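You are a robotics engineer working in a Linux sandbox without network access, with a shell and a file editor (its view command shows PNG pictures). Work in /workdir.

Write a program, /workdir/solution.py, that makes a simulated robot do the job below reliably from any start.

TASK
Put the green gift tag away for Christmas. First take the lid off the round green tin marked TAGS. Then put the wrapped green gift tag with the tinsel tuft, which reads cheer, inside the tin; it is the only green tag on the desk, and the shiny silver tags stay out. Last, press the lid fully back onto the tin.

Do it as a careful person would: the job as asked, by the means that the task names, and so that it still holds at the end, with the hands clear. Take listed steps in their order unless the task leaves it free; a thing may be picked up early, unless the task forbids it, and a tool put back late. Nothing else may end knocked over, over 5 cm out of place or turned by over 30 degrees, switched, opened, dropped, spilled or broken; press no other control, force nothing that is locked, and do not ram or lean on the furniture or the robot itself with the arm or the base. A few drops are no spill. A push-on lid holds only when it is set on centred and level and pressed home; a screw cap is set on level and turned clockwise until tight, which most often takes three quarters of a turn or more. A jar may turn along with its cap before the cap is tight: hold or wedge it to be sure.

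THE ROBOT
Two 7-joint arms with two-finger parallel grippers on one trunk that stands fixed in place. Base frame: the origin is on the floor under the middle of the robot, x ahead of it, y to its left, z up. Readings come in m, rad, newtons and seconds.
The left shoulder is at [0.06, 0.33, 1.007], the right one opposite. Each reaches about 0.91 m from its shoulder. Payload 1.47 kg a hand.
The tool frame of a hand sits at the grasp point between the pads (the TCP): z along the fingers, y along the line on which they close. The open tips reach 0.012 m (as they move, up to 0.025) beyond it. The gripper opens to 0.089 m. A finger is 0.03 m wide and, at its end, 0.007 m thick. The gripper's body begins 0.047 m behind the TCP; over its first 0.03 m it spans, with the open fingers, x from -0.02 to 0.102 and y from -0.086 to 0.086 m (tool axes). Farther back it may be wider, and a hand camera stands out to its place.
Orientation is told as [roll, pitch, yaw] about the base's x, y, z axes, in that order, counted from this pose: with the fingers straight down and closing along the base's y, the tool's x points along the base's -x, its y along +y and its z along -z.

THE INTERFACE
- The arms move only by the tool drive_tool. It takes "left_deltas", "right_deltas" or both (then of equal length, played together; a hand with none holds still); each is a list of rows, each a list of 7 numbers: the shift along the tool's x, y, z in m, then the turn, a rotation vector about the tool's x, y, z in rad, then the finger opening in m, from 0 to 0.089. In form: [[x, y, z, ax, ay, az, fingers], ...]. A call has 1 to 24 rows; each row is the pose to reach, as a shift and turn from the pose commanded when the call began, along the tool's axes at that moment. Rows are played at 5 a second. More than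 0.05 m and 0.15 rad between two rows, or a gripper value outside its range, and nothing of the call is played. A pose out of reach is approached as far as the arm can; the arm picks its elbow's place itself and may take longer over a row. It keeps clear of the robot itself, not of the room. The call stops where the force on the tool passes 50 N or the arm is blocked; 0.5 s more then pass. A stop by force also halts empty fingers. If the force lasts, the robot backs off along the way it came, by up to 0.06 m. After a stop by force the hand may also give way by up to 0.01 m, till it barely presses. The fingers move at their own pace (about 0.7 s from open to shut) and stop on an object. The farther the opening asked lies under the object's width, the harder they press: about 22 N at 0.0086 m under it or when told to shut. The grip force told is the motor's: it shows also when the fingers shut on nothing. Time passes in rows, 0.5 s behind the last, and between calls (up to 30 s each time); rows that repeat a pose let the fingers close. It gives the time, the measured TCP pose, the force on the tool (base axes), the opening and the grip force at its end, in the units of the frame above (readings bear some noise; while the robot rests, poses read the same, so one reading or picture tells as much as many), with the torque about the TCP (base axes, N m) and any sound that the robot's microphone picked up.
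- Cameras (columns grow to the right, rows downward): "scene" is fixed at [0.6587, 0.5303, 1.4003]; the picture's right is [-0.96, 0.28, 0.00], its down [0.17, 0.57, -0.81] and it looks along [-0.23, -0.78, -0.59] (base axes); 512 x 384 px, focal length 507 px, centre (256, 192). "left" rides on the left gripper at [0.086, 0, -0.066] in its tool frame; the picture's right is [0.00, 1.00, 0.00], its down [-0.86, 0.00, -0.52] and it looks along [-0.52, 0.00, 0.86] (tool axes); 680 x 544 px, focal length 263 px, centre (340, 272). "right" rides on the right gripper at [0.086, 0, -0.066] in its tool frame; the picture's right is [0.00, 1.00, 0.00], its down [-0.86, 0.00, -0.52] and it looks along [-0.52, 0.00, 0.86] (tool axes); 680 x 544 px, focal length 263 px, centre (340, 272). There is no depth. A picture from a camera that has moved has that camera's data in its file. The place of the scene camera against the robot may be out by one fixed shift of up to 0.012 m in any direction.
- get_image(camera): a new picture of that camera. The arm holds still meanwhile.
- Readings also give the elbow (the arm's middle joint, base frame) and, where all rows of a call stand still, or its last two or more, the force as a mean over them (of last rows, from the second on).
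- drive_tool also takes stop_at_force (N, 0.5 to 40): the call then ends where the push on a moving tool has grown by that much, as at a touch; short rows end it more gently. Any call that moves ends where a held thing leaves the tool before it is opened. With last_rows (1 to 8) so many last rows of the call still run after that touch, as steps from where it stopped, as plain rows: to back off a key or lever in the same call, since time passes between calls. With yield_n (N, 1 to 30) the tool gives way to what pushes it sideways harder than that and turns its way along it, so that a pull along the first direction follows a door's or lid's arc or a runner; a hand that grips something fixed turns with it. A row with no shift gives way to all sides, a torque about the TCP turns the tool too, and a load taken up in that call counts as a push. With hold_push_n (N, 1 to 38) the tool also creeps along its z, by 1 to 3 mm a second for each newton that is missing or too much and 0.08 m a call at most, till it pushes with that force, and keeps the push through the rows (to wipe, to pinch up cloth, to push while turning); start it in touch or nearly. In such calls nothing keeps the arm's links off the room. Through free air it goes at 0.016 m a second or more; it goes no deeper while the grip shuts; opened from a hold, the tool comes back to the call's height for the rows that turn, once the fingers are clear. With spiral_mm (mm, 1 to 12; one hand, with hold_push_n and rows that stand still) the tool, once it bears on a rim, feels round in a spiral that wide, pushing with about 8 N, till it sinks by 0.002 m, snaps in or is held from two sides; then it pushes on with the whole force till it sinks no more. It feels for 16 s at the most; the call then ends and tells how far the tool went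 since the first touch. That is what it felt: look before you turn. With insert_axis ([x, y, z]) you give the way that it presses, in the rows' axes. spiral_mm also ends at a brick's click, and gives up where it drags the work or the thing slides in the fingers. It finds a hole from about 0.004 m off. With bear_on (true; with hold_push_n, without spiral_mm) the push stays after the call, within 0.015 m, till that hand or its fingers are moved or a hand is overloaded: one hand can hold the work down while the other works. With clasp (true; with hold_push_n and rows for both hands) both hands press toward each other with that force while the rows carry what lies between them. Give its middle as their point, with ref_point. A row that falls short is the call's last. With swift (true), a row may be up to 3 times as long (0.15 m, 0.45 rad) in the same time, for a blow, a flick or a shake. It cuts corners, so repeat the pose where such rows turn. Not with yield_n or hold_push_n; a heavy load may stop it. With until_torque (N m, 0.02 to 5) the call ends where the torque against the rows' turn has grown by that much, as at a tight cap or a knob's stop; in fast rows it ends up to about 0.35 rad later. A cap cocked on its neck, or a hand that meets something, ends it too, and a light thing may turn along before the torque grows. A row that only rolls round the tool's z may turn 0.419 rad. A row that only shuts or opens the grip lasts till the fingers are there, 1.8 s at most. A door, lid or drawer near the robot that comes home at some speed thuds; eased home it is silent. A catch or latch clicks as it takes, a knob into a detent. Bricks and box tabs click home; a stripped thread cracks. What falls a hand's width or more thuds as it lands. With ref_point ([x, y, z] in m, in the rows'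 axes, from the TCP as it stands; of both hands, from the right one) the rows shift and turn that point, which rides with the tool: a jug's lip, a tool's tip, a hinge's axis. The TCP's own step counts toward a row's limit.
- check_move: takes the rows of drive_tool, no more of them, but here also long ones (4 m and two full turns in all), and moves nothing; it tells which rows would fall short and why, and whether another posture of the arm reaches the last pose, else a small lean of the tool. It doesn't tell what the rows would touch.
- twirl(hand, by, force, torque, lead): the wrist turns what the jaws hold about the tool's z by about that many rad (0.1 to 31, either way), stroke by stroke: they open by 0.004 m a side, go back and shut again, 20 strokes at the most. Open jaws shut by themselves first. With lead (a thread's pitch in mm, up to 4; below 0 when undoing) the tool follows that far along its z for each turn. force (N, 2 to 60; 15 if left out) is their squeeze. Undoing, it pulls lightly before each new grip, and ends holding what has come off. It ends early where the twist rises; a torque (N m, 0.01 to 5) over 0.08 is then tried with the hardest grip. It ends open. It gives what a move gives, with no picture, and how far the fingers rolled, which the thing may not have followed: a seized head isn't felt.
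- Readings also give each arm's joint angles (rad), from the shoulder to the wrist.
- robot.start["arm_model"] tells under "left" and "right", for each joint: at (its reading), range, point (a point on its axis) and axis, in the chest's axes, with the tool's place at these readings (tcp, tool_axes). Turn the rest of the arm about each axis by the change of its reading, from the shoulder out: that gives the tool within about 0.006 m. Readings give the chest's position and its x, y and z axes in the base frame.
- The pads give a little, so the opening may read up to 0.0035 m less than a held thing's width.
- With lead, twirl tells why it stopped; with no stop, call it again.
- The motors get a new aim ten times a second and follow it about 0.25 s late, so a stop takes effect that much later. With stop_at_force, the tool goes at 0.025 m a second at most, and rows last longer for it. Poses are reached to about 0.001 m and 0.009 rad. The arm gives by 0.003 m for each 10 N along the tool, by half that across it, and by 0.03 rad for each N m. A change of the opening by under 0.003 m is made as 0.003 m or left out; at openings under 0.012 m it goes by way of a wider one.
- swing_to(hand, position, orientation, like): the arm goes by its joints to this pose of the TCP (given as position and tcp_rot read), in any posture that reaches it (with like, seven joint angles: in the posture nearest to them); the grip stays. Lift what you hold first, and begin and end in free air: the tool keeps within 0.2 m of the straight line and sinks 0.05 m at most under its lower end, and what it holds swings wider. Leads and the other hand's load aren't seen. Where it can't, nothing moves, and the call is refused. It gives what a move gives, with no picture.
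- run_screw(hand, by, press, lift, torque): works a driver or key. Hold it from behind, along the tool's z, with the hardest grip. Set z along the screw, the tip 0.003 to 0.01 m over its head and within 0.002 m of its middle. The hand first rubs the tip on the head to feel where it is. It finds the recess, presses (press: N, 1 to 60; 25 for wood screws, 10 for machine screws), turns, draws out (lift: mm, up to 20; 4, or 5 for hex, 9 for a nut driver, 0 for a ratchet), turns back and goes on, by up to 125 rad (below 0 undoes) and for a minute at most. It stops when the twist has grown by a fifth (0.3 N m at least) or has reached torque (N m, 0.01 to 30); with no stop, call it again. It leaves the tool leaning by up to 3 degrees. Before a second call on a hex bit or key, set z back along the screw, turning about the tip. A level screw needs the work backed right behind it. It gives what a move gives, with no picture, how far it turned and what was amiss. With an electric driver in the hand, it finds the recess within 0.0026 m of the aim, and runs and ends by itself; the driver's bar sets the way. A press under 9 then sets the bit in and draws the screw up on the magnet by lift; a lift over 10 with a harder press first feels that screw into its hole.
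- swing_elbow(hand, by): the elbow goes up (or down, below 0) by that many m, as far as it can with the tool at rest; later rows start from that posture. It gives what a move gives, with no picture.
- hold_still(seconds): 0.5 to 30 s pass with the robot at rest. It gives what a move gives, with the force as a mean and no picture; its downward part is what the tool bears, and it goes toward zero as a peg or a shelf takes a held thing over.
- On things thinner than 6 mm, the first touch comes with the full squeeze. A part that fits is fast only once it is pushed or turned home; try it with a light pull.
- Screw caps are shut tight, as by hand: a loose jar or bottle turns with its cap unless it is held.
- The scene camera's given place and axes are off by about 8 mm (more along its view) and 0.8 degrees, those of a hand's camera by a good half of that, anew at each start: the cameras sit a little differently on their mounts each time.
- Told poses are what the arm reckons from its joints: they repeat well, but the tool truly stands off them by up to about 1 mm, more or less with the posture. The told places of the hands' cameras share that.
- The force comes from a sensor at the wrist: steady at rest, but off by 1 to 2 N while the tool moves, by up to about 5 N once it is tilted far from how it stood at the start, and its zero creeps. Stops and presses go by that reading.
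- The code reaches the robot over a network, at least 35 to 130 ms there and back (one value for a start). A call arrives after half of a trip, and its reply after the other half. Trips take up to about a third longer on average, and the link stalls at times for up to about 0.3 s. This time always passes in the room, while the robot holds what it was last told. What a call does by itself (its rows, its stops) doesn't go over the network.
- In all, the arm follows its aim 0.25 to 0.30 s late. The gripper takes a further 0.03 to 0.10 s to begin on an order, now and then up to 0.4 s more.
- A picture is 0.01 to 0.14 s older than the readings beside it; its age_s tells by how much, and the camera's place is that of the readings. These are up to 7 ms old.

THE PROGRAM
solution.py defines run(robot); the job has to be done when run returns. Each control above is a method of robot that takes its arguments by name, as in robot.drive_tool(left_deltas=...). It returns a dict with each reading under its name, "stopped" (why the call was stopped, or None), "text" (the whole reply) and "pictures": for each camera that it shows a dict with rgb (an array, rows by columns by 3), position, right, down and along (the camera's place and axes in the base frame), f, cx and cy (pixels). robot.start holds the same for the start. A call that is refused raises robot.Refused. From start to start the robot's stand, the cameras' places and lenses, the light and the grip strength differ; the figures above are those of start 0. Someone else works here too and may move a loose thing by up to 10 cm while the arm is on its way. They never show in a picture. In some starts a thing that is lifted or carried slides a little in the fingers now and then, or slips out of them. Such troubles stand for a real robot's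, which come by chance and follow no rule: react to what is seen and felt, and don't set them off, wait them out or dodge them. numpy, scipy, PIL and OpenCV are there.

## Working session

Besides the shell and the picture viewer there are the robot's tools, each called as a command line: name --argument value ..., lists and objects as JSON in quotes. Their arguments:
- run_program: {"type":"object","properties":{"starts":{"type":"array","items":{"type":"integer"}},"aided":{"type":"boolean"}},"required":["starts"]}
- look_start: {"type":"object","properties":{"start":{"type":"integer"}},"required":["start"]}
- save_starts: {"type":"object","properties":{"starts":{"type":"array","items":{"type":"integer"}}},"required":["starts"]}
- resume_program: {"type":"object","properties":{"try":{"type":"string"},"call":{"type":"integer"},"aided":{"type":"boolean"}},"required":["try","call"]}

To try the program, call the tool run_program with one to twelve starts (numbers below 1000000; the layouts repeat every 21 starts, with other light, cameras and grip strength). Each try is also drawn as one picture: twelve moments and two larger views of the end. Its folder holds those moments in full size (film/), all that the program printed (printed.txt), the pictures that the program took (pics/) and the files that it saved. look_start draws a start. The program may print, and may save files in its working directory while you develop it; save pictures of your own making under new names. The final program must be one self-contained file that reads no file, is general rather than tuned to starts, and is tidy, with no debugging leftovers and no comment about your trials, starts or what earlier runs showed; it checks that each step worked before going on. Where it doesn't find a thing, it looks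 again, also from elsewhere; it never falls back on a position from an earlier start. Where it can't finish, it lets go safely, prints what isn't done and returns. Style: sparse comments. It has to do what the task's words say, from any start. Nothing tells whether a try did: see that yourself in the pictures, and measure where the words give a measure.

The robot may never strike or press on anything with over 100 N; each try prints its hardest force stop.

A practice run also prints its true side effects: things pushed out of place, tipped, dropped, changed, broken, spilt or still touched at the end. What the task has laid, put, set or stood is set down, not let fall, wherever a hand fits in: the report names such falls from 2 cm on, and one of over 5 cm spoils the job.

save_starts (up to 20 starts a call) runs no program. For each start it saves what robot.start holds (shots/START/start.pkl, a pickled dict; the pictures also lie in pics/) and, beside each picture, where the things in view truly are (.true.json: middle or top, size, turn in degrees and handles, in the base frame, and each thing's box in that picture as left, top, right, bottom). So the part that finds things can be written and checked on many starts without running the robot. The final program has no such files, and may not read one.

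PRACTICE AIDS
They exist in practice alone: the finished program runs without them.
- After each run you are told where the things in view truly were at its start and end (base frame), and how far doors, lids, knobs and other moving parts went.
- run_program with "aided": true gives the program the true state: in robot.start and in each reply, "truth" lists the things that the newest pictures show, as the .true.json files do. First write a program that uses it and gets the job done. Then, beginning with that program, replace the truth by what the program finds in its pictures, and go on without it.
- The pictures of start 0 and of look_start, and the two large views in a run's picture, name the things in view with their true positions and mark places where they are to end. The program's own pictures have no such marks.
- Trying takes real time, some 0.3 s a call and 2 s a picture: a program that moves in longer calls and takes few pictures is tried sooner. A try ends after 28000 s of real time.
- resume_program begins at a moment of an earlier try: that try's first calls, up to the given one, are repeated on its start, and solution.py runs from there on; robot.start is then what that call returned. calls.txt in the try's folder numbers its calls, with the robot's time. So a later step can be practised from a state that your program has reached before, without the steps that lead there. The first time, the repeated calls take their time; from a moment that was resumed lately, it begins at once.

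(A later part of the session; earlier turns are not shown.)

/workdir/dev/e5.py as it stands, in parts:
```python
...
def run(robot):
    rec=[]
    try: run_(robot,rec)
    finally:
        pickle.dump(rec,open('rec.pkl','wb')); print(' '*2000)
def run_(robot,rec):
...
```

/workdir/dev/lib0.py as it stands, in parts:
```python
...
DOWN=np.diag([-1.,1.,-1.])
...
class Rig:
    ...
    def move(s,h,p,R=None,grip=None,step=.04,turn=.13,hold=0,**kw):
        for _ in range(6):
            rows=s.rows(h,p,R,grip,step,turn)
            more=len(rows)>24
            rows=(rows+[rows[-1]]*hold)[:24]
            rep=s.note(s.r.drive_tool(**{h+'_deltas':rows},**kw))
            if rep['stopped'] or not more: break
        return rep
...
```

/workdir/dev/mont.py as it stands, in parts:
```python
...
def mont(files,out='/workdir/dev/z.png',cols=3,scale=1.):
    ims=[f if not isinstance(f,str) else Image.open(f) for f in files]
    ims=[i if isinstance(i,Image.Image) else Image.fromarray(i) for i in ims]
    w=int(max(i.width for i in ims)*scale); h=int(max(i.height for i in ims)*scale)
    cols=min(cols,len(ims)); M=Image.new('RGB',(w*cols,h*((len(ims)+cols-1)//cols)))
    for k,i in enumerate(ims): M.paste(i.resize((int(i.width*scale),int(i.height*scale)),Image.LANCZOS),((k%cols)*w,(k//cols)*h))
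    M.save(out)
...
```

run_program --starts '[0,1,3,4,5,6]' --aided true

```text
start 0: the program ran to its end; ended at 87 s after 70 calls; force stops 0; side effects: none; picture: runs/007_start0/film.png
truly, at the start (base frame, m): tag tin middle [0.62, -0.15, 0.801], turned -90.0 degrees; gift tag middle [0.6, 0.09, 0.833], turned -90.0 degrees; jar lid middle [0.6, 0.09, 0.822], turned -90.0 degrees; pearl beads jar middle [0.6, 0.09, 0.792], turned -90.0 degrees; lid middle [0.62, -0.15, 0.847], turned -90.0 degrees
truly, at the end (base frame, m): tag tin middle [0.62, -0.15, 0.801], turned -90.0 degrees; gift tag middle [0.644, -0.164, 0.768], turned -119.0 degrees; lid middle [0.62, -0.15, 0.847], turned -90.0 degrees; jar lid middle [0.6, 0.09, 0.822], turned -90.0 degrees; pearl beads jar middle [0.6, 0.09, 0.792], turned -90.0 degrees; cover of the winter card middle [0.847, -0.07, 0.763], turned to -0.0 degrees (shut 0.0, open 170.0); winter card middle [0.847, -0.07, 0.762], turned -90.0 degrees; craft mat middle [0.9, -0.05, 0.76], turned -90.0 degrees; gift tag middle [0.896, 0.085, 0.771], turned -76.0 degrees; gift tag middle [0.993, -0.096, 0.771], turned -106.0 degrees; gift tag middle [0.972, 0.015, 0.768], turned -70.0 degrees; gift tag middle [0.989, -0.024, 0.773], turned -67.0 degrees; paper sheet middle [0.781, 0.205, 0.761], its own corners [[0.76, 0.332, 0.759], [0.657, 0.238, 0.759], [0.802, 0.078, 0.762], [0.905, 0.172, 0.762]], 100% lying open; paper sheet middle [0.784, 0.21, 0.761], its own corners [[0.76, 0.336, 0.759], [0.659, 0.24, 0.759], [0.807, 0.083, 0.762], [0.909, 0.179, 0.762]], 100% lying open
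truly, parts that move: cover of the winter card turns from 0 (shut) to 170 (open) degrees: -0 at the start, -0 to -0 on the way, -0 at the end
M [-0.05, 0.26, 0.01] w 0.0212 21.9 
     [('lid', [0.62, -0.15, 0.847], -90.0, 0), ('tag ', [0.62, -0.15, 0.801], -90.0, 0), ('gift', [0.644, -0.164, 0.768], -119.0, 0), ('pear', [0.6, 0.09, 0.792], -90.0, 0)]
end t 86.8 [0.6199, -0.1504, 0.9418] [0.007, 0.002, -1.569] F [0.0, 0.0, 0.4] M [-0.01, 0.0, -0.01] w 0.0499 0.0 
     [('lid', [0.62, -0.15, 0.847], -90.0, 0), ('tag ', [0.62, -0.15, 0.801], -90.0, 0), ('gift', [0.644, -0.164, 0.768], -119.0, 0), ('pear', [0.6, 0.09, 0.792], -90.0, 0)]

start 1: the program ran to its end; ended at 85 s after 70 calls; force stops 0; side effects: none; picture: runs/007_start1/film.png
truly, at the start (base frame, m): tag tin middle [0.57, -0.05, 0.801], turned -90.0 degrees; gift tag middle [0.55, 0.19, 0.833], turned -90.0 degrees; lid middle [0.57, -0.05, 0.847], turned -90.0 degrees; jar lid middle [0.55, 0.19, 0.822], turned -90.0 degrees; pearl beads jar middle [0.55, 0.19, 0.792], turned -90.0 degrees
truly, at the end (base frame, m): tag tin middle [0.571, -0.05, 0.801], turned -90.0 degrees; gift tag middle [0.594, -0.065, 0.768], turned -120.0 degrees; lid middle [0.571, -0.05, 0.847], turned -92.0 degrees; jar lid middle [0.55, 0.19, 0.822], turned -90.0 degrees; pearl beads jar middle [0.55, 0.19, 0.792], turned -90.0 degrees; cover of the winter card middle [0.798, 0.03, 0.763], turned to -0.0 degrees (shut 0.0, open 170.0); winter card middle [0.798, 0.03, 0.762], turned -90.0 degrees; craft mat middle [0.85, 0.05, 0.76], turned -90.0 degrees; gift tag middle [0.846, 0.185, 0.771], turned -76.0 degrees; paper sheet middle [0.731, 0.305, 0.761], its own corners [[0.71,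 0.432, 0.759], [0.607, 0.338, 0.759], [0.752, 0.178, 0.762], [0.855, 0.272, 0.762]], 100% lying open; paper sheet middle [0.734, 0.31, 0.761], its own corners [[0.71, 0.436, 0.759], [0.609, 0.34, 0.759], [0.757, 0.183, 0.762], [0.859, 0.279, 0.762]], 100% lying open; gift tag middle [0.943, 0.004, 0.771], turned -106.0 degrees; gift tag middle [0.922, 0.115, 0.768], turned -70.0 degrees; gift tag middle [0.939, 0.076, 0.773], turned -67.0 degrees
truly, parts that move: cover of the winter card turns from 0 (shut) to 170 (open) degrees: -0 at the start, -0 to -0 on the way, -0 at the end
 [0.0, 0.24, 0.03] w 0.0211 20.0 
     [('lid', [0.57, -0.05, 0.847], -92.0, 0), ('tag ', [0.57, -0.05, 0.801], -90.0, 0), ('gift', [0.594, -0.065, 0.768], -120.0, 0), ('pear', [0.55, 0.19, 0.792], -90.0, 0)]
end t 84.8 [0.5694, -0.0521, 0.9409] [0.004, 0.004, -1.576] F [0.1, -0.5, -0.8] M [0.05, 0.02, 0.01] w 0.05 0.1 
     [('lid', [0.571, -0.05, 0.847], -92.0, 0), ('tag ', [0.571, -0.05, 0.801], -90.0, 0), ('gift', [0.594, -0.065, 0.768], -120.0, 0), ('pear', [0.55, 0.19, 0.792], -90.0, 0)]

start 3: the program ran to its end; ended at 87 s after 70 calls; force stops 0; side effects: none; picture: runs/007_start3/film.png
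truly, at the start (base frame, m): tag tin middle [0.62, -0.15, 0.801], turned -90.0 degrees; gift tag middle [0.6, 0.09, 0.833], turned -90.0 degrees; lid middle [0.62, -0.15, 0.847], turned -90.0 degrees; pearl beads jar middle [0.6, 0.09, 0.792], turned -90.0 degrees
truly, at the end (base frame, m): tag tin middle [0.62, -0.15, 0.801], turned -90.0 degrees; gift tag middle [0.644, -0.164, 0.768], turned -120.0 degrees; lid middle [0.62, -0.15, 0.847], turned -90.0 degrees; jar lid middle [0.6, 0.09, 0.822], turned -90.0 degrees; pearl beads jar middle [0.6, 0.09, 0.792], turned -90.0 degrees; cover of the winter card middle [0.847, -0.07, 0.763], turned to -0.0 degrees (shut 0.0, open 170.0); winter card middle [0.847, -0.07, 0.762], turned -90.0 degrees; craft mat middle [0.9, -0.05, 0.76], turned -90.0 degrees; gift tag middle [0.896, 0.085, 0.771], turned -76.0 degrees; gift tag middle [0.993, -0.096, 0.771], turned -106.0 degrees; gift tag middle [0.972, 0.015, 0.768], turned -70.0 degrees; gift tag middle [0.989, -0.024, 0.773], turned -67.0 degrees; paper sheet middle [0.781, 0.205, 0.761], its own corners [[0.76, 0.332, 0.759], [0.657, 0.238, 0.759], [0.802, 0.078, 0.762], [0.905, 0.172, 0.762]], 100% lying open; paper sheet middle [0.784, 0.21, 0.761], its own corners [[0.76, 0.336, 0.759], [0.659, 0.24, 0.759], [0.807, 0.083, 0.762], [0.909, 0.179, 0.762]], 100% lying open
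truly, parts that move: cover of the winter card turns from 0 (shut) to 170 (open) degrees: -0 at the start, -0 to -0 on the way, -0 at the end
[-0.06, 0.18, 0.01] w 0.0212 20.8 
     [('lid', [0.62, -0.15, 0.847], -90.0, 0), ('tag ', [0.62, -0.15, 0.801], -90.0, 0), ('gift', [0.643, -0.164, 0.768], -120.0, 0), ('pear', [0.6, 0.09, 0.792], -90.0, 0)]
end t 86.7 [0.6188, -0.1504, 0.9426] [-0.002, -0.003, -1.573] F [0.0, 0.4, 0.4] M [-0.06, 0.0, -0.01] w 0.0501 0.0 
     [('lid', [0.62, -0.15, 0.847], -90.0, 0), ('tag ', [0.62, -0.15, 0.801], -90.0, 0), ('gift', [0.644, -0.164, 0.768], -120.0, 0), ('pear', [0.6, 0.09, 0.792], -90.0, 0)]

start 4: the program ran to its end; ended at 81 s after 70 calls; force stops 0; side effects: none; picture: runs/007_start4/film.png
truly, at the start (base frame, m): tag tin middle [0.57, -0.05, 0.801], turned -90.0 degrees; gift tag middle [0.55, 0.19, 0.833], turned -90.0 degrees; pearl beads jar middle [0.55, 0.19, 0.792], turned -90.0 degrees; lid middle [0.57, -0.05, 0.847], turned -90.0 degrees; paper sheet middle [0.731, 0.305, 0.761], its own corners [[0.71, 0.432, 0.759], [0.607, 0.338, 0.759], [0.752, 0.178, 0.762], [0.855, 0.272, 0.762]], 100% lying open; paper sheet middle [0.734, 0.31, 0.761], its own corners [[0.71, 0.436, 0.759], [0.609, 0.34, 0.759], [0.757, 0.183, 0.762], [0.859, 0.279, 0.762]], 100% lying open
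truly, at the end (base frame, m): tag tin middle [0.572, -0.05, 0.801], turned -90.0 degrees; gift tag middle [0.595, -0.064, 0.768], turned -119.0 degrees; lid middle [0.572, -0.05, 0.847], turned -90.0 degrees; jar lid middle [0.55, 0.19, 0.822], turned -90.0 degrees; pearl beads jar middle [0.55, 0.19, 0.792], turned -90.0 degrees; cover of the winter card middle [0.798, 0.03, 0.763], turned to -0.0 degrees (shut 0.0, open 170.0); winter card middle [0.798, 0.03, 0.762], turned -90.0 degrees; craft mat middle [0.85, 0.05, 0.76], turned -90.0 degrees; gift tag middle [0.846, 0.185, 0.771], turned -76.0 degrees; paper sheet middle [0.731, 0.305, 0.761], its own corners [[0.71, 0.432, 0.759], [0.607, 0.338, 0.759], [0.752, 0.178, 0.762], [0.855, 0.272, 0.762]], 100% lying open; paper sheet middle [0.734, 0.31, 0.761], its own corners [[0.71, 0.436, 0.759], [0.609, 0.34, 0.759], [0.757, 0.183, 0.762], [0.859, 0.279, 0.762]], 100% lying open; gift tag middle [0.943, 0.004, 0.771], turned -106.0 degrees; gift tag middle [0.922, 0.115, 0.768], turned -70.0 degrees; gift tag middle [0.939, 0.076, 0.773], turned -67.0 degrees
truly, parts that move: cover of the winter card turns from 0 (shut) to 170 (open) degrees: -0 at the start, -0 to -0 on the way, -0 at the end
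M [0.0, 0.23, -0.01] w 0.0212 27.8 
     [('lid', [0.572, -0.05, 0.847], -90.0, 0), ('tag ', [0.572, -0.05, 0.801], -90.0, 0), ('gift', [0.595, -0.064, 0.768], -119.0, 0), ('pear', [0.55, 0.19, 0.792], -90.0, 0)]
end t 81.0 [0.57, -0.0506, 0.9427] [0.003, 0.0, -1.576] F [0.2, -0.5, 0.2] M [0.09, 0.03, 0.0] w 0.0497 0.0 
     [('lid', [0.572, -0.05, 0.847], -90.0, 0), ('tag ', [0.572, -0.05, 0.801], -90.0, 0), ('gift', [0.595, -0.064, 0.768], -119.0, 0), ('pear', [0.55, 0.19, 0.792], -90.0, 0)]

start 5: the program ran to its end; ended at 82 s after 70 calls; force stops 0; side effects: none; picture: runs/007_start5/film.png
truly, at the start (base frame, m): tag tin middle [0.62, -0.1, 0.801], turned -90.0 degrees; gift tag middle [0.6, 0.14, 0.833], turned -90.0 degrees; lid middle [0.62, -0.1, 0.847], turned -90.0 degrees; pearl beads jar middle [0.6, 0.14, 0.792], turned -90.0 degrees
truly, at the end (base frame, m): tag tin middle [0.621, -0.1, 0.801], turned -90.0 degrees; gift tag middle [0.645, -0.113, 0.768], turned -118.0 degrees; lid middle [0.621, -0.1, 0.847], turned -91.0 degrees; jar lid middle [0.6, 0.14, 0.822], turned -90.0 degrees; pearl beads jar middle [0.6, 0.14, 0.792], turned -90.0 degrees; cover of the winter card middle [0.848, -0.02, 0.763], turned to -0.0 degrees (shut 0.0, open 170.0); winter card middle [0.848, -0.02, 0.762], turned -90.0 degrees; craft mat middle [0.9, 0.0, 0.76], turned -90.0 degrees; gift tag middle [0.896, 0.135, 0.771], turned -76.0 degrees; gift tag middle [0.993, -0.046, 0.771], turned -106.0 degrees; gift tag middle [0.972, 0.065, 0.768], turned -70.0 degrees; gift tag middle [0.989, 0.026, 0.773], turned -67.0 degrees; paper sheet middle [0.781, 0.255, 0.761], its own corners [[0.76, 0.382, 0.759], [0.657, 0.288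, 0.759], [0.802, 0.128, 0.762], [0.905, 0.222, 0.762]], 100% lying open; paper sheet middle [0.784, 0.26, 0.761], its own corners [[0.76, 0.386, 0.759], [0.659, 0.29, 0.759], [0.807, 0.133, 0.762], [0.909, 0.229, 0.762]], 100% lying open
truly, parts that move: cover of the winter card turns from 0 (shut) to 170 (open) degrees: -0 at the start, -0 to -0 on the way, -0 at the end
-0.05, 0.25, 0.0] w 0.0211 19.6 
     [('lid', [0.62, -0.1, 0.847], -91.0, 0), ('tag ', [0.62, -0.1, 0.801], -90.0, 0), ('gift', [0.644, -0.113, 0.768], -118.0, 0), ('pear', [0.6, 0.14, 0.792], -90.0, 0)]
end t 82.3 [0.6208, -0.0993, 0.9424] [-0.007, -0.005, -1.571] F [-0.1, -0.2, -0.4] M [0.02, -0.01, -0.01] w 0.0499 0.1 
     [('lid', [0.621, -0.1, 0.847], -91.0, 0), ('tag ', [0.621, -0.1, 0.801], -90.0, 0), ('gift', [0.645, -0.113, 0.768], -118.0, 0), ('pear', [0.6, 0.14, 0.792], -90.0, 0)]

start 6: the program ran to its end; ended at 87 s after 70 calls; force stops 0; side effects: none; picture: runs/007_start6/film.png
truly, at the start (base frame, m): tag tin middle [0.62, -0.15, 0.801], turned -90.0 degrees; gift tag middle [0.6, 0.09, 0.833], turned -90.0 degrees; lid middle [0.62, -0.15, 0.847], turned -90.0 degrees; pearl beads jar middle [0.6, 0.09, 0.792], turned -90.0 degrees
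truly, at the end (base frame, m): tag tin middle [0.621, -0.15, 0.801], turned -90.0 degrees; gift tag middle [0.645, -0.163, 0.768], turned -118.0 degrees; lid middle [0.621, -0.15, 0.847], turned -86.0 degrees; jar lid middle [0.6, 0.09, 0.822], turned -90.0 degrees; pearl beads jar middle [0.6, 0.09, 0.792], turned -90.0 degrees; cover of the winter card middle [0.847, -0.07, 0.763], turned to -0.0 degrees (shut 0.0, open 170.0); winter card middle [0.847, -0.07, 0.762], turned -90.0 degrees; craft mat middle [0.9, -0.05, 0.76], turned -90.0 degrees; gift tag middle [0.896, 0.085, 0.771], turned -76.0 degrees; gift tag middle [0.993, -0.096, 0.771], turned -106.0 degrees; gift tag middle [0.972, 0.015, 0.768], turned -70.0 degrees; gift tag middle [0.989, -0.024, 0.773], turned -67.0 degrees; paper sheet middle [0.781, 0.205, 0.761], its own corners [[0.76, 0.332, 0.759], [0.657, 0.238, 0.759], [0.802, 0.078, 0.762], [0.905, 0.172, 0.762]], 100% lying open; paper sheet middle [0.784, 0.21, 0.761], its own corners [[0.76, 0.336, 0.759], [0.659, 0.24, 0.759], [0.807, 0.083, 0.762], [0.909, 0.179, 0.762]], 100% lying open
truly, parts that move: cover of the winter card turns from 0 (shut) to 170 (open) degrees: -0 at the start, -0 to -0 on the way, -0 at the end
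.01, 0.16, 0.0] w 0.0211 28.0 
     [('lid', [0.621, -0.15, 0.847], -86.0, 0), ('tag ', [0.621, -0.15, 0.801], -90.0, 0), ('gift', [0.645, -0.163, 0.768], -118.0, 0), ('pear', [0.6, 0.09, 0.792], -90.0, 0)]
end t 86.5 [0.6204, -0.15, 0.9413] [-0.005, 0.004, -1.571] F [-0.1, -0.3, 0.0] M [0.04, -0.02, -0.01] w 0.0502 0.0 
     [('lid', [0.621, -0.15, 0.847], -86.0, 0), ('tag ', [0.621, -0.15, 0.801], -90.0, 0), ('gift', [0.645, -0.163, 0.768], -118.0, 0), ('pear', [0.6, 0.09, 0.792], -90.0, 0)]
```

```bash
cd /workdir; cat > dev/short.py <<'E'
import sys,re,ast
for f in sys.argv[2:]:
    L=open(f'runs/{f}/printed.txt').read().split('\n'); print(f)
    for a,b in zip(L,L[1:]):
        if b.startswith('     [(') and re.match(sys.argv[1],a):
            T=ast.literal_eval(b.strip())
            a=re.sub(r' M \[[^]]*\]','',a); a=re.sub(r'(\]) \[[^]]*\] F',r'\1 F',a); a=re.sub(r'stopped in row.*hand\): the','S',a)[:110]
            print(a.replace(', ',' '),'|',*[str(t[1:]).replace(', ',' ') for t in T[:3] if t[0]=='gift' or not re.match('lower |open|touch|back|shut|lifted|in|over tin ',a)])
E
python3 dev/short.py "lower |open|touch|back|shut|lifted|in|over tin " 007_start0 007_start6;  python3 dev/short.py "carried|over tin2|on" 007_start{0,1,3,4,5,6}; grep "^\[" runs/007_start{0,1}/printed.txt
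```

```text
007_start0
shut t 38.6 [0.5421 0.1224 0.8331] F [-0.1 -0.3 2.6] w 0.002 18.1  | ([0.6 0.09 0.834] -90.0 2)
lifted t 40.2 [0.5433 0.1233 0.8821] F [0.3 -0.3 0.9] w 0.0017 17.9  | ([0.602 0.091 0.883] -90.0 3)
over tin t 43.9 [0.6316 -0.1239 0.9565] F [-0.2 0.0 0.3] w 0.0017 17.9  | ([0.654 -0.171 0.913] -115.0 52)
in t 49.3 [0.6336 -0.1246 0.8657] F [-0.1 -0.1 0.4] w 0.0017 18.2  | ([0.655 -0.171 0.822] -115.0 52)
touch t 52.1 [0.633 -0.1255 0.8526] F [-0.1 -0.5 0.5] w 0.0017 18.2 S force on the tool changed by as much | ([0.655 -0.171 0.809] -115.0 52)
open t 53.6 [0.6364 -0.1272 0.8569] F [-0.2 -0.2 0.4] w 0.02 0.2  | ([0.654 -0.17 0.808] -116.0 50)
lower 0.3 t 55.0 [0.6278 -0.1229 0.8473] F [0.0 -0.4 0.1] w 0.0229 0.1  | ([0.651 -0.168 0.802] -118.0 39)
lower 0.7 t 56.6 [0.6185 -0.1186 0.8335] F [-0.4 -0.3 0.2] w 0.0267 0.1  | ([0.644 -0.164 0.768] -119.0 0)
lower 1.0 t 58.5 [0.6137 -0.1163 0.8204] F [0.7 -0.9 1.2] w 0.0299 0.0 S force on the tool changed by as m | ([0.643 -0.164 0.768] -119.0 0)
back t 60.8 [0.6069 -0.1129 0.8492] F [-0.1 -0.2 0.2] w 0.0299 0.0  | ([0.643 -0.164 0.768] -119.0 0)
007_start6
shut t 38.7 [0.5426 0.1243 0.8333] F [0.8 -2.5 0.3] w 0.0017 24.0  | ([0.6 0.09 0.835] -90.0 3)
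lifted t 40.3 [0.5434 0.1222 0.8824] F [1.1 -2.6 -0.3] w 0.0017 24.0  | ([0.602 0.089 0.883] -89.0 3)
over tin t 44.1 [0.6316 -0.1252 0.9557] F [1.3 -1.3 -0.1] w 0.0017 23.9  | ([0.655 -0.172 0.911] -113.0 52)
in t 49.5 [0.6328 -0.1254 0.8658] F [0.7 -1.1 0.0] w 0.0017 24.0  | ([0.656 -0.172 0.821] -113.0 52)
touch t 51.9 [0.6326 -0.1247 0.8553] F [0.5 -0.7 0.5] w 0.0017 24.3 S force on the tool changed by as much | ([0.656 -0.171 0.811] -113.0 52)
open t 53.4 [0.6374 -0.1265 0.8595] F [0.8 -1.1 -0.4] w 0.0201 0.0  | ([0.659 -0.169 0.808] -116.0 49)
lower 0.3 t 54.8 [0.6271 -0.1225 0.8505] F [0.9 -1.0 -0.2] w 0.0228 0.0  | ([0.655 -0.167 0.801] -118.0 38)
lower 0.7 t 56.3 [0.6178 -0.1177 0.836] F [0.7 -0.5 0.2] w 0.0267 0.0  | ([0.644 -0.163 0.768] -117.0 0)
lower 1.0 t 57.9 [0.6124 -0.1148 0.8209] F [0.3 -0.7 0.3] w 0.03 0.1  | ([0.644 -0.163 0.768] -117.0 0)
back t 60.2 [0.6058 -0.1118 0.8501] F [0.2 -0.5 -0.1] w 0.03 0.1  | ([0.644 -0.163 0.768] -117.0 0)
007_start0
carried t 16.7 [0.5689 -0.3992 0.9075] F [0.1 0.1 -1.2] w 0.0212 21.6  | ([0.569 -0.399 0.88] -90.0 1) ([0.62 -0.15 0.801] -90.0 0) ([0.6 0.09 0.833] -90.0 0)
over tin2 t 76.1 [0.6206 -0.15 0.9093] F [0.0 0.0 -0.9] w 0.0212 21.4  | ([0.62 -0.151 0.882] -90.0 0) ([0.62 -0.15 0.801] -90.0 0) ([0.643 -0.164 0.768] -119.0 0)
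on t 80.1 [0.6201 -0.1502 0.8739] F [0.0 0.1 -1.0] w 0.0212 22.2 S force on the tool changed by as much as | ([0.62 -0.15 0.847] -90.0 0) ([0.62 -0.15 0.801] -90.0 0) ([0.643 -0.164 0.768] -119.0 0)
007_start1
carried t 15.6 [0.52 -0.2987 0.9091] F [-0.2 -0.1 -1.1] w 0.0211 19.9  | ([0.52 -0.3 0.882] -90.0 1) ([0.57 -0.051 0.801] -90.0 0) ([0.55 0.19 0.833] -90.0 0)
over tin2 t 74.5 [0.5713 -0.0515 0.9087] F [0.3 -0.6 -1.7] w 0.0211 19.4  | ([0.572 -0.052 0.877] -91.0 4) ([0.57 -0.051 0.801] -90.0 0) ([0.594 -0.065 0.768] -120.0 0)
on t 77.9 [0.57 -0.0505 0.8784] F [0.2 0.0 -1.8] w 0.0211 20.0 S force on the tool changed by as much as  | ([0.57 -0.051 0.847] -92.0 0) ([0.57 -0.051 0.801] -90.0 0) ([0.594 -0.065 0.768] -120.0 0)
007_start3
carried t 15.4 [0.571 -0.4 0.9095] F [0.1 0.3 -1.0] w 0.0212 20.8  | ([0.57 -0.4 0.882] -90.0 0) ([0.62 -0.15 0.801] -90.0 0) ([0.6 0.09 0.833] -90.0 0)
over tin2 t 76.6 [0.6215 -0.15 0.9097] F [0.5 -0.5 -1.3] w 0.0212 20.9  | ([0.62 -0.15 0.882] -90.0 1) ([0.62 -0.15 0.801] -90.0 0) ([0.643 -0.164 0.768] -120.0 0)
on t 80.2 [0.6199 -0.1499 0.8751] F [-0.1 0.0 0.1] w 0.0212 20.8 S force on the tool changed by as much as | ([0.619 -0.15 0.848] -90.0 0) ([0.62 -0.15 0.801] -90.0 0) ([0.643 -0.164 0.768] -120.0 0)
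007_start4
carried t 15.7 [0.519 -0.299 0.9081] F [-0.3 0.2 -1.3] w 0.0212 27.6  | ([0.52 -0.301 0.882] -90.0 0) ([0.57 -0.05 0.801] -90.0 0) ([0.55 0.19 0.833] -90.0 0)
over tin2 t 70.8 [0.5689 -0.0494 0.9093] F [0.2 -0.2 -1.4] w 0.0212 28.0  | ([0.569 -0.049 0.883] -90.0 1) ([0.57 -0.05 0.801] -90.0 0) ([0.594 -0.064 0.768] -119.0 0)
on t 74.5 [0.5696 -0.0497 0.8745] F [-0.8 -0.5 0.3] w 0.0212 27.4 S force on the tool changed by as much a | ([0.57 -0.05 0.848] -90.0 0) ([0.57 -0.05 0.801] -90.0 0) ([0.594 -0.064 0.768] -119.0 0)
007_start5
carried t 15.8 [0.57 -0.3509 0.9085] F [0.2 0.2 -1.4] w 0.0211 20.1  | ([0.57 -0.352 0.882] -90.0 1) ([0.62 -0.1 0.801] -90.0 0) ([0.6 0.14 0.833] -90.0 0)
over tin2 t 72.4 [0.6228 -0.1003 0.911] F [0.2 -0.6 -1.3] w 0.0211 19.7  | ([0.623 -0.099 0.885] -91.0 0) ([0.62 -0.1 0.801] -90.0 0) ([0.644 -0.113 0.768] -118.0 0)
on t 76.0 [0.6199 -0.1004 0.8741] F [-0.4 -0.8 0.4] w 0.0211 19.8 S force on the tool changed by as much a | ([0.62 -0.1 0.848] -91.0 0) ([0.62 -0.1 0.801] -90.0 0) ([0.644 -0.113 0.768] -118.0 0)
007_start6
carried t 16.6 [0.5707 -0.4007 0.908] F [0.0 -0.2 -1.0] w 0.0208 28.3  | ([0.573 -0.402 0.876] -89.0 9) ([0.62 -0.15 0.801] -90.0 0) ([0.6 0.09 0.833] -90.0 0)
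over tin2 t 75.2 [0.6204 -0.149 0.91] F [0.1 -0.3 -1.3] w 0.0211 27.7  | ([0.62 -0.15 0.881] -86.0 1) ([0.62 -0.15 0.801] -90.0 0) ([0.644 -0.163 0.768] -117.0 0)
on t 79.2 [0.6199 -0.1502 0.8757] F [-1.3 -0.3 -1.3] w 0.0211 27.6 S force on the tool changed by as much  | ([0.62 -0.151 0.847] -86.0 0) ([0.62 -0.151 0.802] -90.0 0) ([0.644 -0.163 0.768] -118.0 0)
runs/007_start0/printed.txt:[1.096, 0.293, -0.686, 1.965, -0.592, 0.593, -0.227]
runs/007_start0/printed.txt:[0.415, 0.407, -0.182, 1.639, 0.08, 1.103, -1.367]
runs/007_start1/printed.txt:[1.395, 0.386, -0.798, 1.885, -0.485, 0.719, -0.129]
runs/007_start1/printed.txt:[0.71, 0.377, -0.297, 1.695, 0.12, 1.087, -1.201]
```

```bash
cd /workdir; python3 - <<'E'
import sys; sys.path.insert(0,'dev')
import pickle; from mont import mont
rec=pickle.load(open('runs/007_start5/rec.pkl','rb'))
want=[('over lid','right'),('lift','right'),('tin','right'),('over tag','right'),('pre','right'),('check','right'),('over tin2','left'),('over tin2','right'),('over lid2','right')]
mont([r[2]['rgb'] for w in want for r in rec if r[:2]==w],cols=3,scale=.9)
E
```

```text
(no output)
```

View /workdir/dev/z.png

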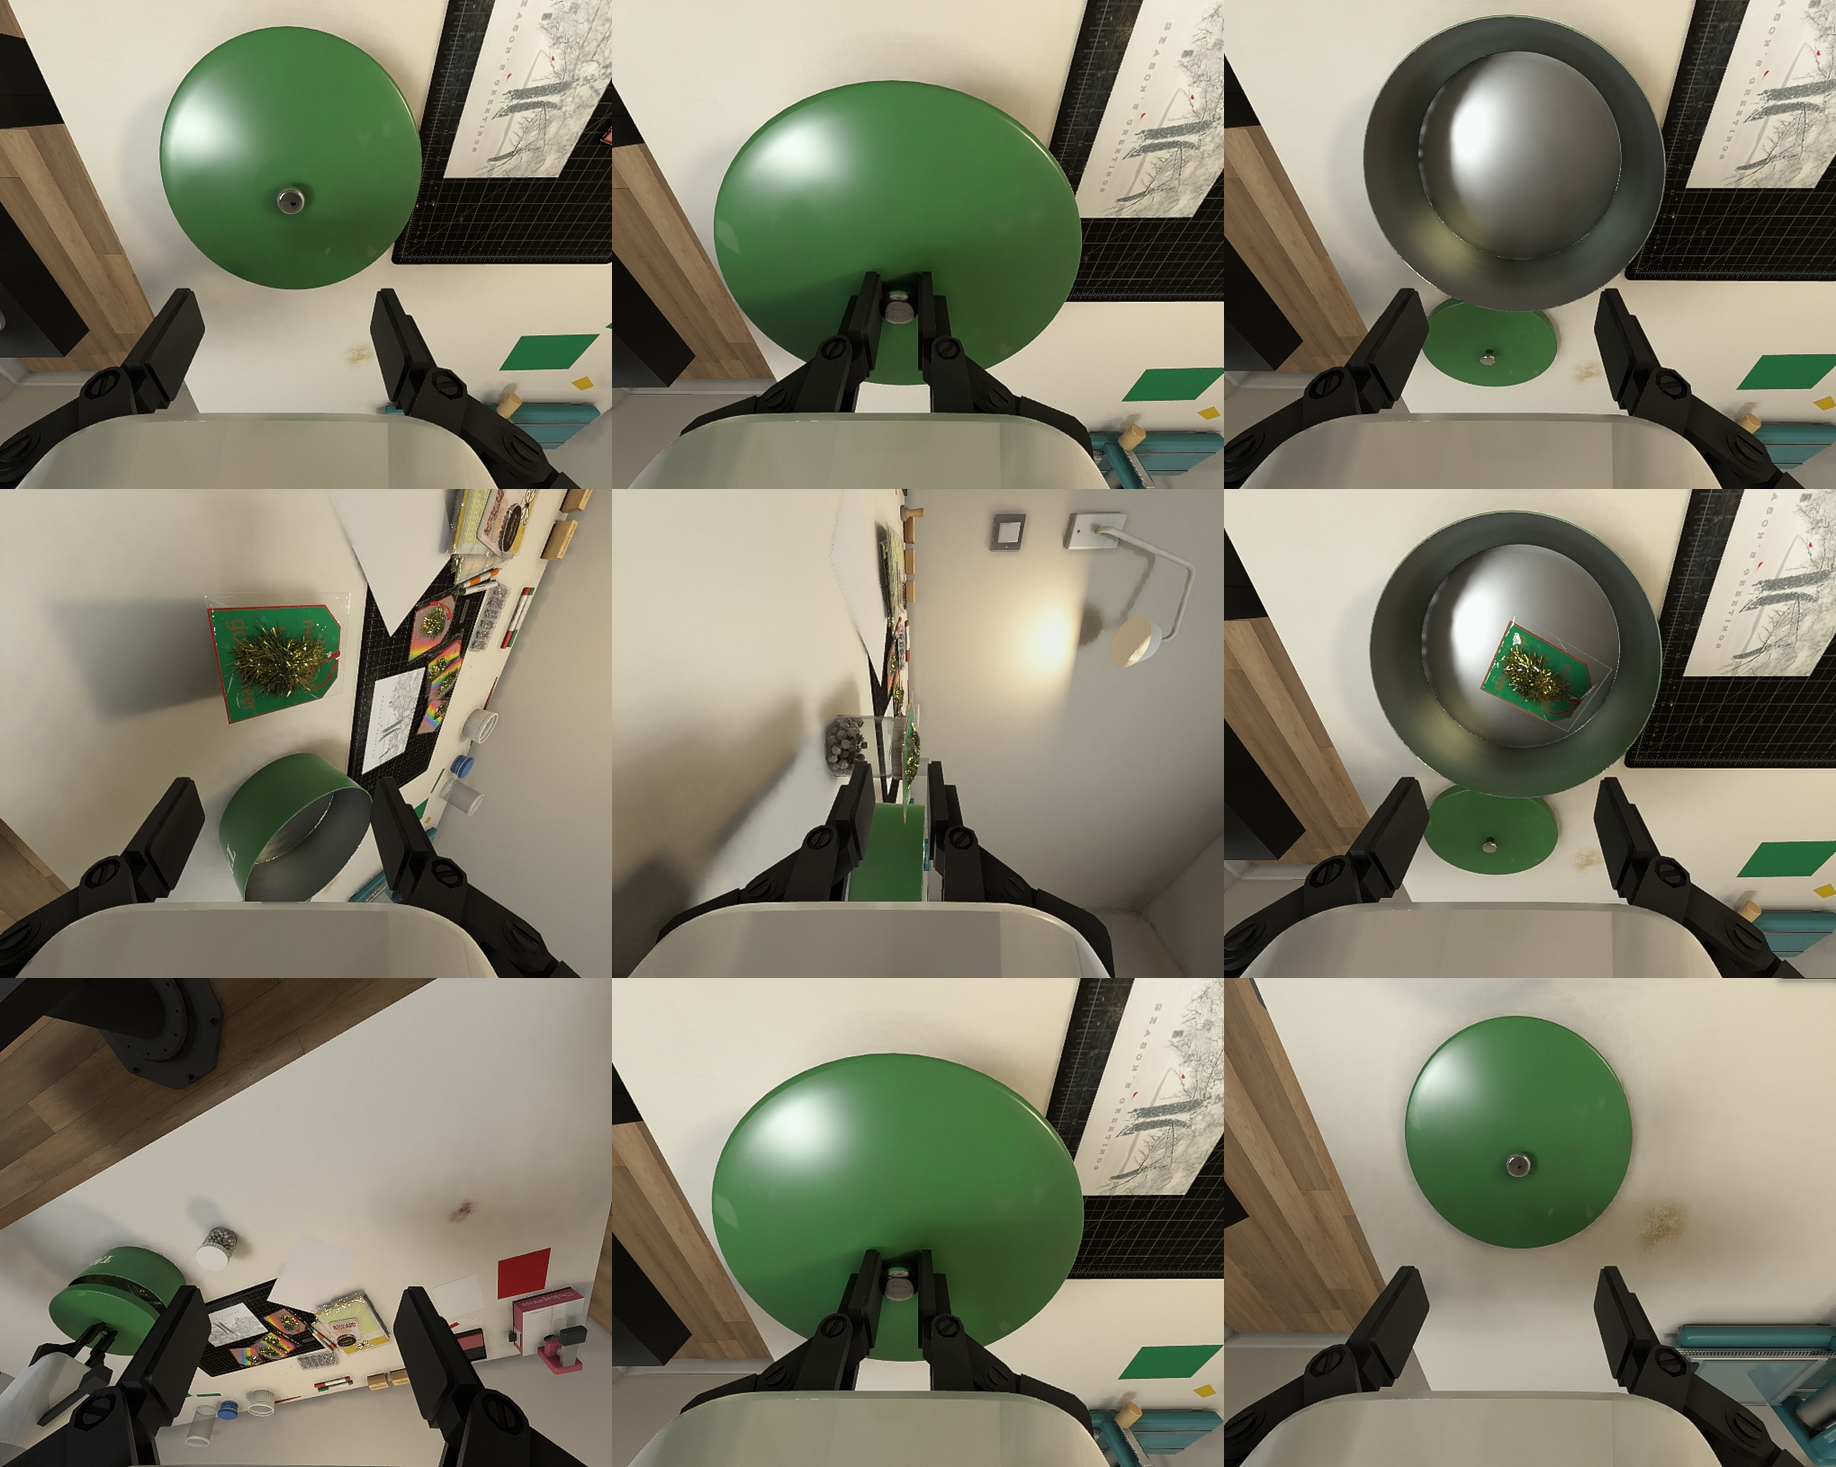

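```bash
cd /workdir; python3 - <<'E'
s=open('dev/e5.py').read()
s=s.replace("""    try: run_(robot,rec)
    finally:
        pickle.dump(rec,open('rec.pkl','wb')); print(' '*2000)""","""    import contextlib
    try:
        with open('log.txt','w') as f, contextlib.redirect_stdout(f): run_(robot,rec)
    finally:
        pickle.dump(rec,open('rec.pkl','wb'))""")
s+="    g.move(r,[.35,-.25,1.2],RR); g.move(l,[.3,.25,1.2],DOWN)\n"
open('dev/e5.py','w').write(s)
E
sed -i "s#open(f'runs/{f}/printed.txt')#open(f'runs/{f}/log.txt')#" dev/short.py; cat dev/lib0.py dev/e5.py > solution.py
```

```text
(no output)
```

run_program --starts '[7,8,9,10,11,12,13,14,15,16,17,18]' --aided true

```text
start 7: the program ran to its end; ended at 92 s after 72 calls; force stops 0; side effects: none; picture: runs/008_start7/film.png
truly, at the start (base frame, m): tag tin middle [0.57, -0.05, 0.801], turned -90.0 degrees; gift tag middle [0.55, 0.19, 0.833], turned -90.0 degrees; lid middle [0.57, -0.05, 0.847], turned -90.0 degrees; pearl beads jar middle [0.55, 0.19, 0.792], turned -90.0 degrees
truly, at the end (base frame, m): tag tin middle [0.569, -0.05, 0.801], turned -90.0 degrees; gift tag middle [0.593, -0.064, 0.768], turned -121.0 degrees
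truly, parts that move: cover of the winter card turns from 0 (shut) to 170 (open) degrees: -0 at the start, -0 to -0 on the way, -0 at the end

start 8: the program ran to its end; ended at 96 s after 72 calls; force stops 0; side effects: none; picture: runs/008_start8/film.png
truly, at the start (base frame, m): tag tin middle [0.62, -0.1, 0.801], turned -90.0 degrees; gift tag middle [0.6, 0.14, 0.833], turned -90.0 degrees; lid middle [0.62, -0.1, 0.847], turned -90.0 degrees; pearl beads jar middle [0.6, 0.14, 0.792], turned -90.0 degrees
truly, at the end (base frame, m): tag tin middle [0.62, -0.1, 0.801], turned -90.0 degrees; gift tag middle [0.644, -0.114, 0.768], turned -120.0 degrees
truly, parts that move: cover of the winter card turns from 0 (shut) to 170 (open) degrees: -0 at the start, -0 to -0 on the way, -0 at the end

start 9: the program ran to its end; ended at 90 s after 72 calls; force stops 0; side effects: none; picture: runs/008_start9/film.png
truly, at the start (base frame, m): tag tin middle [0.62, -0.15, 0.801], turned -90.0 degrees; gift tag middle [0.6, 0.09, 0.833], turned -90.0 degrees; pearl beads jar middle [0.6, 0.09, 0.792], turned -90.0 degrees; lid middle [0.62, -0.15, 0.847], turned -90.0 degrees
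truly, at the end (base frame, m): tag tin middle [0.62, -0.15, 0.801], turned -90.0 degrees; gift tag middle [0.644, -0.165, 0.768], turned -121.0 degrees
truly, parts that move: cover of the winter card turns from 0 (shut) to 170 (open) degrees: -0 at the start, -0 to -0 on the way, -0 at the end

start 10: the program ran to its end; ended at 93 s after 72 calls; force stops 0; side effects: none; picture: runs/008_start10/film.png
truly, at the start (base frame, m): tag tin middle [0.57, -0.05, 0.801], turned -90.0 degrees; gift tag middle [0.55, 0.19, 0.833], turned -90.0 degrees; lid middle [0.57, -0.05, 0.847], turned -90.0 degrees; pearl beads jar middle [0.55, 0.19, 0.792], turned -90.0 degrees; paper sheet middle [0.731, 0.305, 0.761], its own corners [[0.71, 0.432, 0.759], [0.607, 0.338, 0.759], [0.752, 0.178, 0.762], [0.855, 0.272, 0.762]], 100% lying open
truly, at the end (base frame, m): tag tin middle [0.57, -0.05, 0.801], turned -90.0 degrees; gift tag middle [0.593, -0.064, 0.768], turned -120.0 degrees
truly, parts that move: cover of the winter card turns from 0 (shut) to 170 (open) degrees: -0 at the start, -0 to -0 on the way, -0 at the end

start 11: the program ran to its end; ended at 91 s after 72 calls; force stops 0; side effects: none; picture: runs/008_start11/film.png
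truly, at the start (base frame, m): tag tin middle [0.62, -0.1, 0.801], turned -90.0 degrees; gift tag middle [0.6, 0.14, 0.833], turned -90.0 degrees; lid middle [0.62, -0.1, 0.847], turned -90.0 degrees; pearl beads jar middle [0.6, 0.14, 0.792], turned -90.0 degrees
truly, at the end (base frame, m): tag tin middle [0.62, -0.1, 0.801], turned -90.0 degrees; gift tag middle [0.644, -0.114, 0.768], turned -121.0 degrees
truly, parts that move: cover of the winter card turns from 0 (shut) to 170 (open) degrees: -0 at the start, -0 to -0 on the way, -0 at the end

start 12: the program ran to its end; ended at 91 s after 72 calls; force stops 0; side effects: none; picture: runs/008_start12/film.png
truly, at the start (base frame, m): tag tin middle [0.62, -0.1, 0.801], turned -90.0 degrees; gift tag middle [0.6, 0.14, 0.833], turned -90.0 degrees; lid middle [0.62, -0.1, 0.847], turned -90.0 degrees; pearl beads jar middle [0.6, 0.14, 0.792], turned -90.0 degrees
truly, at the end (base frame, m): tag tin middle [0.62, -0.1, 0.801], turned -90.0 degrees; gift tag middle [0.646, -0.107, 0.768], turned -105.0 degrees
truly, parts that move: cover of the winter card turns from 0 (shut) to 170 (open) degrees: -0 at the start, -0 to -0 on the way, -0 at the end

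start 13: the program ran to its end; ended at 89 s after 72 calls; force stops 0; side effects: none; picture: runs/008_start13/film.png
truly, at the start (base frame, m): tag tin middle [0.62, -0.1, 0.801], turned -90.0 degrees; gift tag middle [0.6, 0.14, 0.833], turned -90.0 degrees; jar lid middle [0.6, 0.14, 0.822], turned -90.0 degrees; pearl beads jar middle [0.6, 0.14, 0.792], turned -90.0 degrees; lid middle [0.62, -0.1, 0.847], turned -90.0 degrees
truly, at the end (base frame, m): tag tin middle [0.62, -0.1, 0.801], turned -90.0 degrees; gift tag middle [0.645, -0.112, 0.768], turned -116.0 degrees
truly, parts that move: cover of the winter card turns from 0 (shut) to 170 (open) degrees: -0 at the start, -0 to -0 on the way, -0 at the end

start 14: the program ran to its end; ended at 96 s after 72 calls; force stops 0; side effects: none; picture: runs/008_start14/film.png
truly, at the start (base frame, m): tag tin middle [0.62, -0.1, 0.801], turned -90.0 degrees; gift tag middle [0.6, 0.14, 0.833], turned -90.0 degrees; lid middle [0.62, -0.1, 0.847], turned -90.0 degrees; pearl beads jar middle [0.6, 0.14, 0.792], turned -90.0 degrees
truly, at the end (base frame, m): tag tin middle [0.62, -0.099, 0.801], turned -90.0 degrees; gift tag middle [0.644, -0.113, 0.768], turned -120.0 degrees
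truly, parts that move: cover of the winter card turns from 0 (shut) to 170 (open) degrees: -0 at the start, -0 to -0 on the way, -0 at the end

start 15: the program ran to its end; ended at 91 s after 72 calls; force stops 0; side effects: none; picture: runs/008_start15/film.png
truly, at the start (base frame, m): tag tin middle [0.62, -0.1, 0.801], turned -90.0 degrees; gift tag middle [0.6, 0.14, 0.833], turned -90.0 degrees; lid middle [0.62, -0.1, 0.847], turned -90.0 degrees; pearl beads jar middle [0.6, 0.14, 0.792], turned -90.0 degrees
truly, at the end (base frame, m): tag tin middle [0.621, -0.1, 0.801], turned -90.0 degrees; gift tag middle [0.645, -0.114, 0.768], turned -120.0 degrees
truly, parts that move: cover of the winter card turns from 0 (shut) to 170 (open) degrees: -0 at the start, -0 to -0 on the way, -0 at the end

start 16: the program ran to its end; ended at 93 s after 72 calls; force stops 0; side effects: none; picture: runs/008_start16/film.png
truly, at the start (base frame, m): tag tin middle [0.62, -0.1, 0.801], turned -90.0 degrees; gift tag middle [0.6, 0.14, 0.833], turned -90.0 degrees; pearl beads jar middle [0.6, 0.14, 0.792], turned -90.0 degrees; lid middle [0.62, -0.1, 0.847], turned -90.0 degrees
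truly, at the end (base frame, m): tag tin middle [0.62, -0.1, 0.801], turned -90.0 degrees; gift tag middle [0.644, -0.114, 0.768], turned -121.0 degrees
truly, parts that move: cover of the winter card turns from 0 (shut) to 170 (open) degrees: -0 at the start, -0 to -0 on the way, -0 at the end

start 17: the program ran to its end; ended at 92 s after 72 calls; force stops 0; side effects: none; picture: runs/008_start17/film.png
truly, at the start (base frame, m): tag tin middle [0.62, -0.1, 0.801], turned -90.0 degrees; gift tag middle [0.6, 0.14, 0.833], turned -90.0 degrees; jar lid middle [0.6, 0.14, 0.822], turned -90.0 degrees; pearl beads jar middle [0.6, 0.14, 0.792], turned -90.0 degrees; lid middle [0.62, -0.1, 0.847], turned -90.0 degrees
truly, at the end (base frame, m): tag tin middle [0.62, -0.1, 0.801], turned -90.0 degrees; gift tag middle [0.644, -0.114, 0.768], turned -120.0 degrees
truly, parts that move: cover of the winter card turns from 0 (shut) to 170 (open) degrees: -0 at the start, -0 to -0 on the way, -0 at the end

start 18: the program ran to its end; ended at 95 s after 72 calls; force stops 0; side effects: none; picture: runs/008_start18/film.png
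truly, at the start (base frame, m): tag tin middle [0.62, -0.1, 0.801], turned -90.0 degrees; gift tag middle [0.6, 0.14, 0.833], turned -90.0 degrees; lid middle [0.62, -0.1, 0.847], turned -90.0 degrees; pearl beads jar middle [0.6, 0.14, 0.792], turned -90.0 degrees
truly, at the end (base frame, m): tag tin middle [0.619, -0.1, 0.801], turned -90.0 degrees; gift tag middle [0.643, -0.114, 0.768], turned -118.0 degrees
truly, parts that move: cover of the winter card turns from 0 (shut) to 170 (open) degrees: -0 at the start, -0 to -0 on the way, -0 at the end
```

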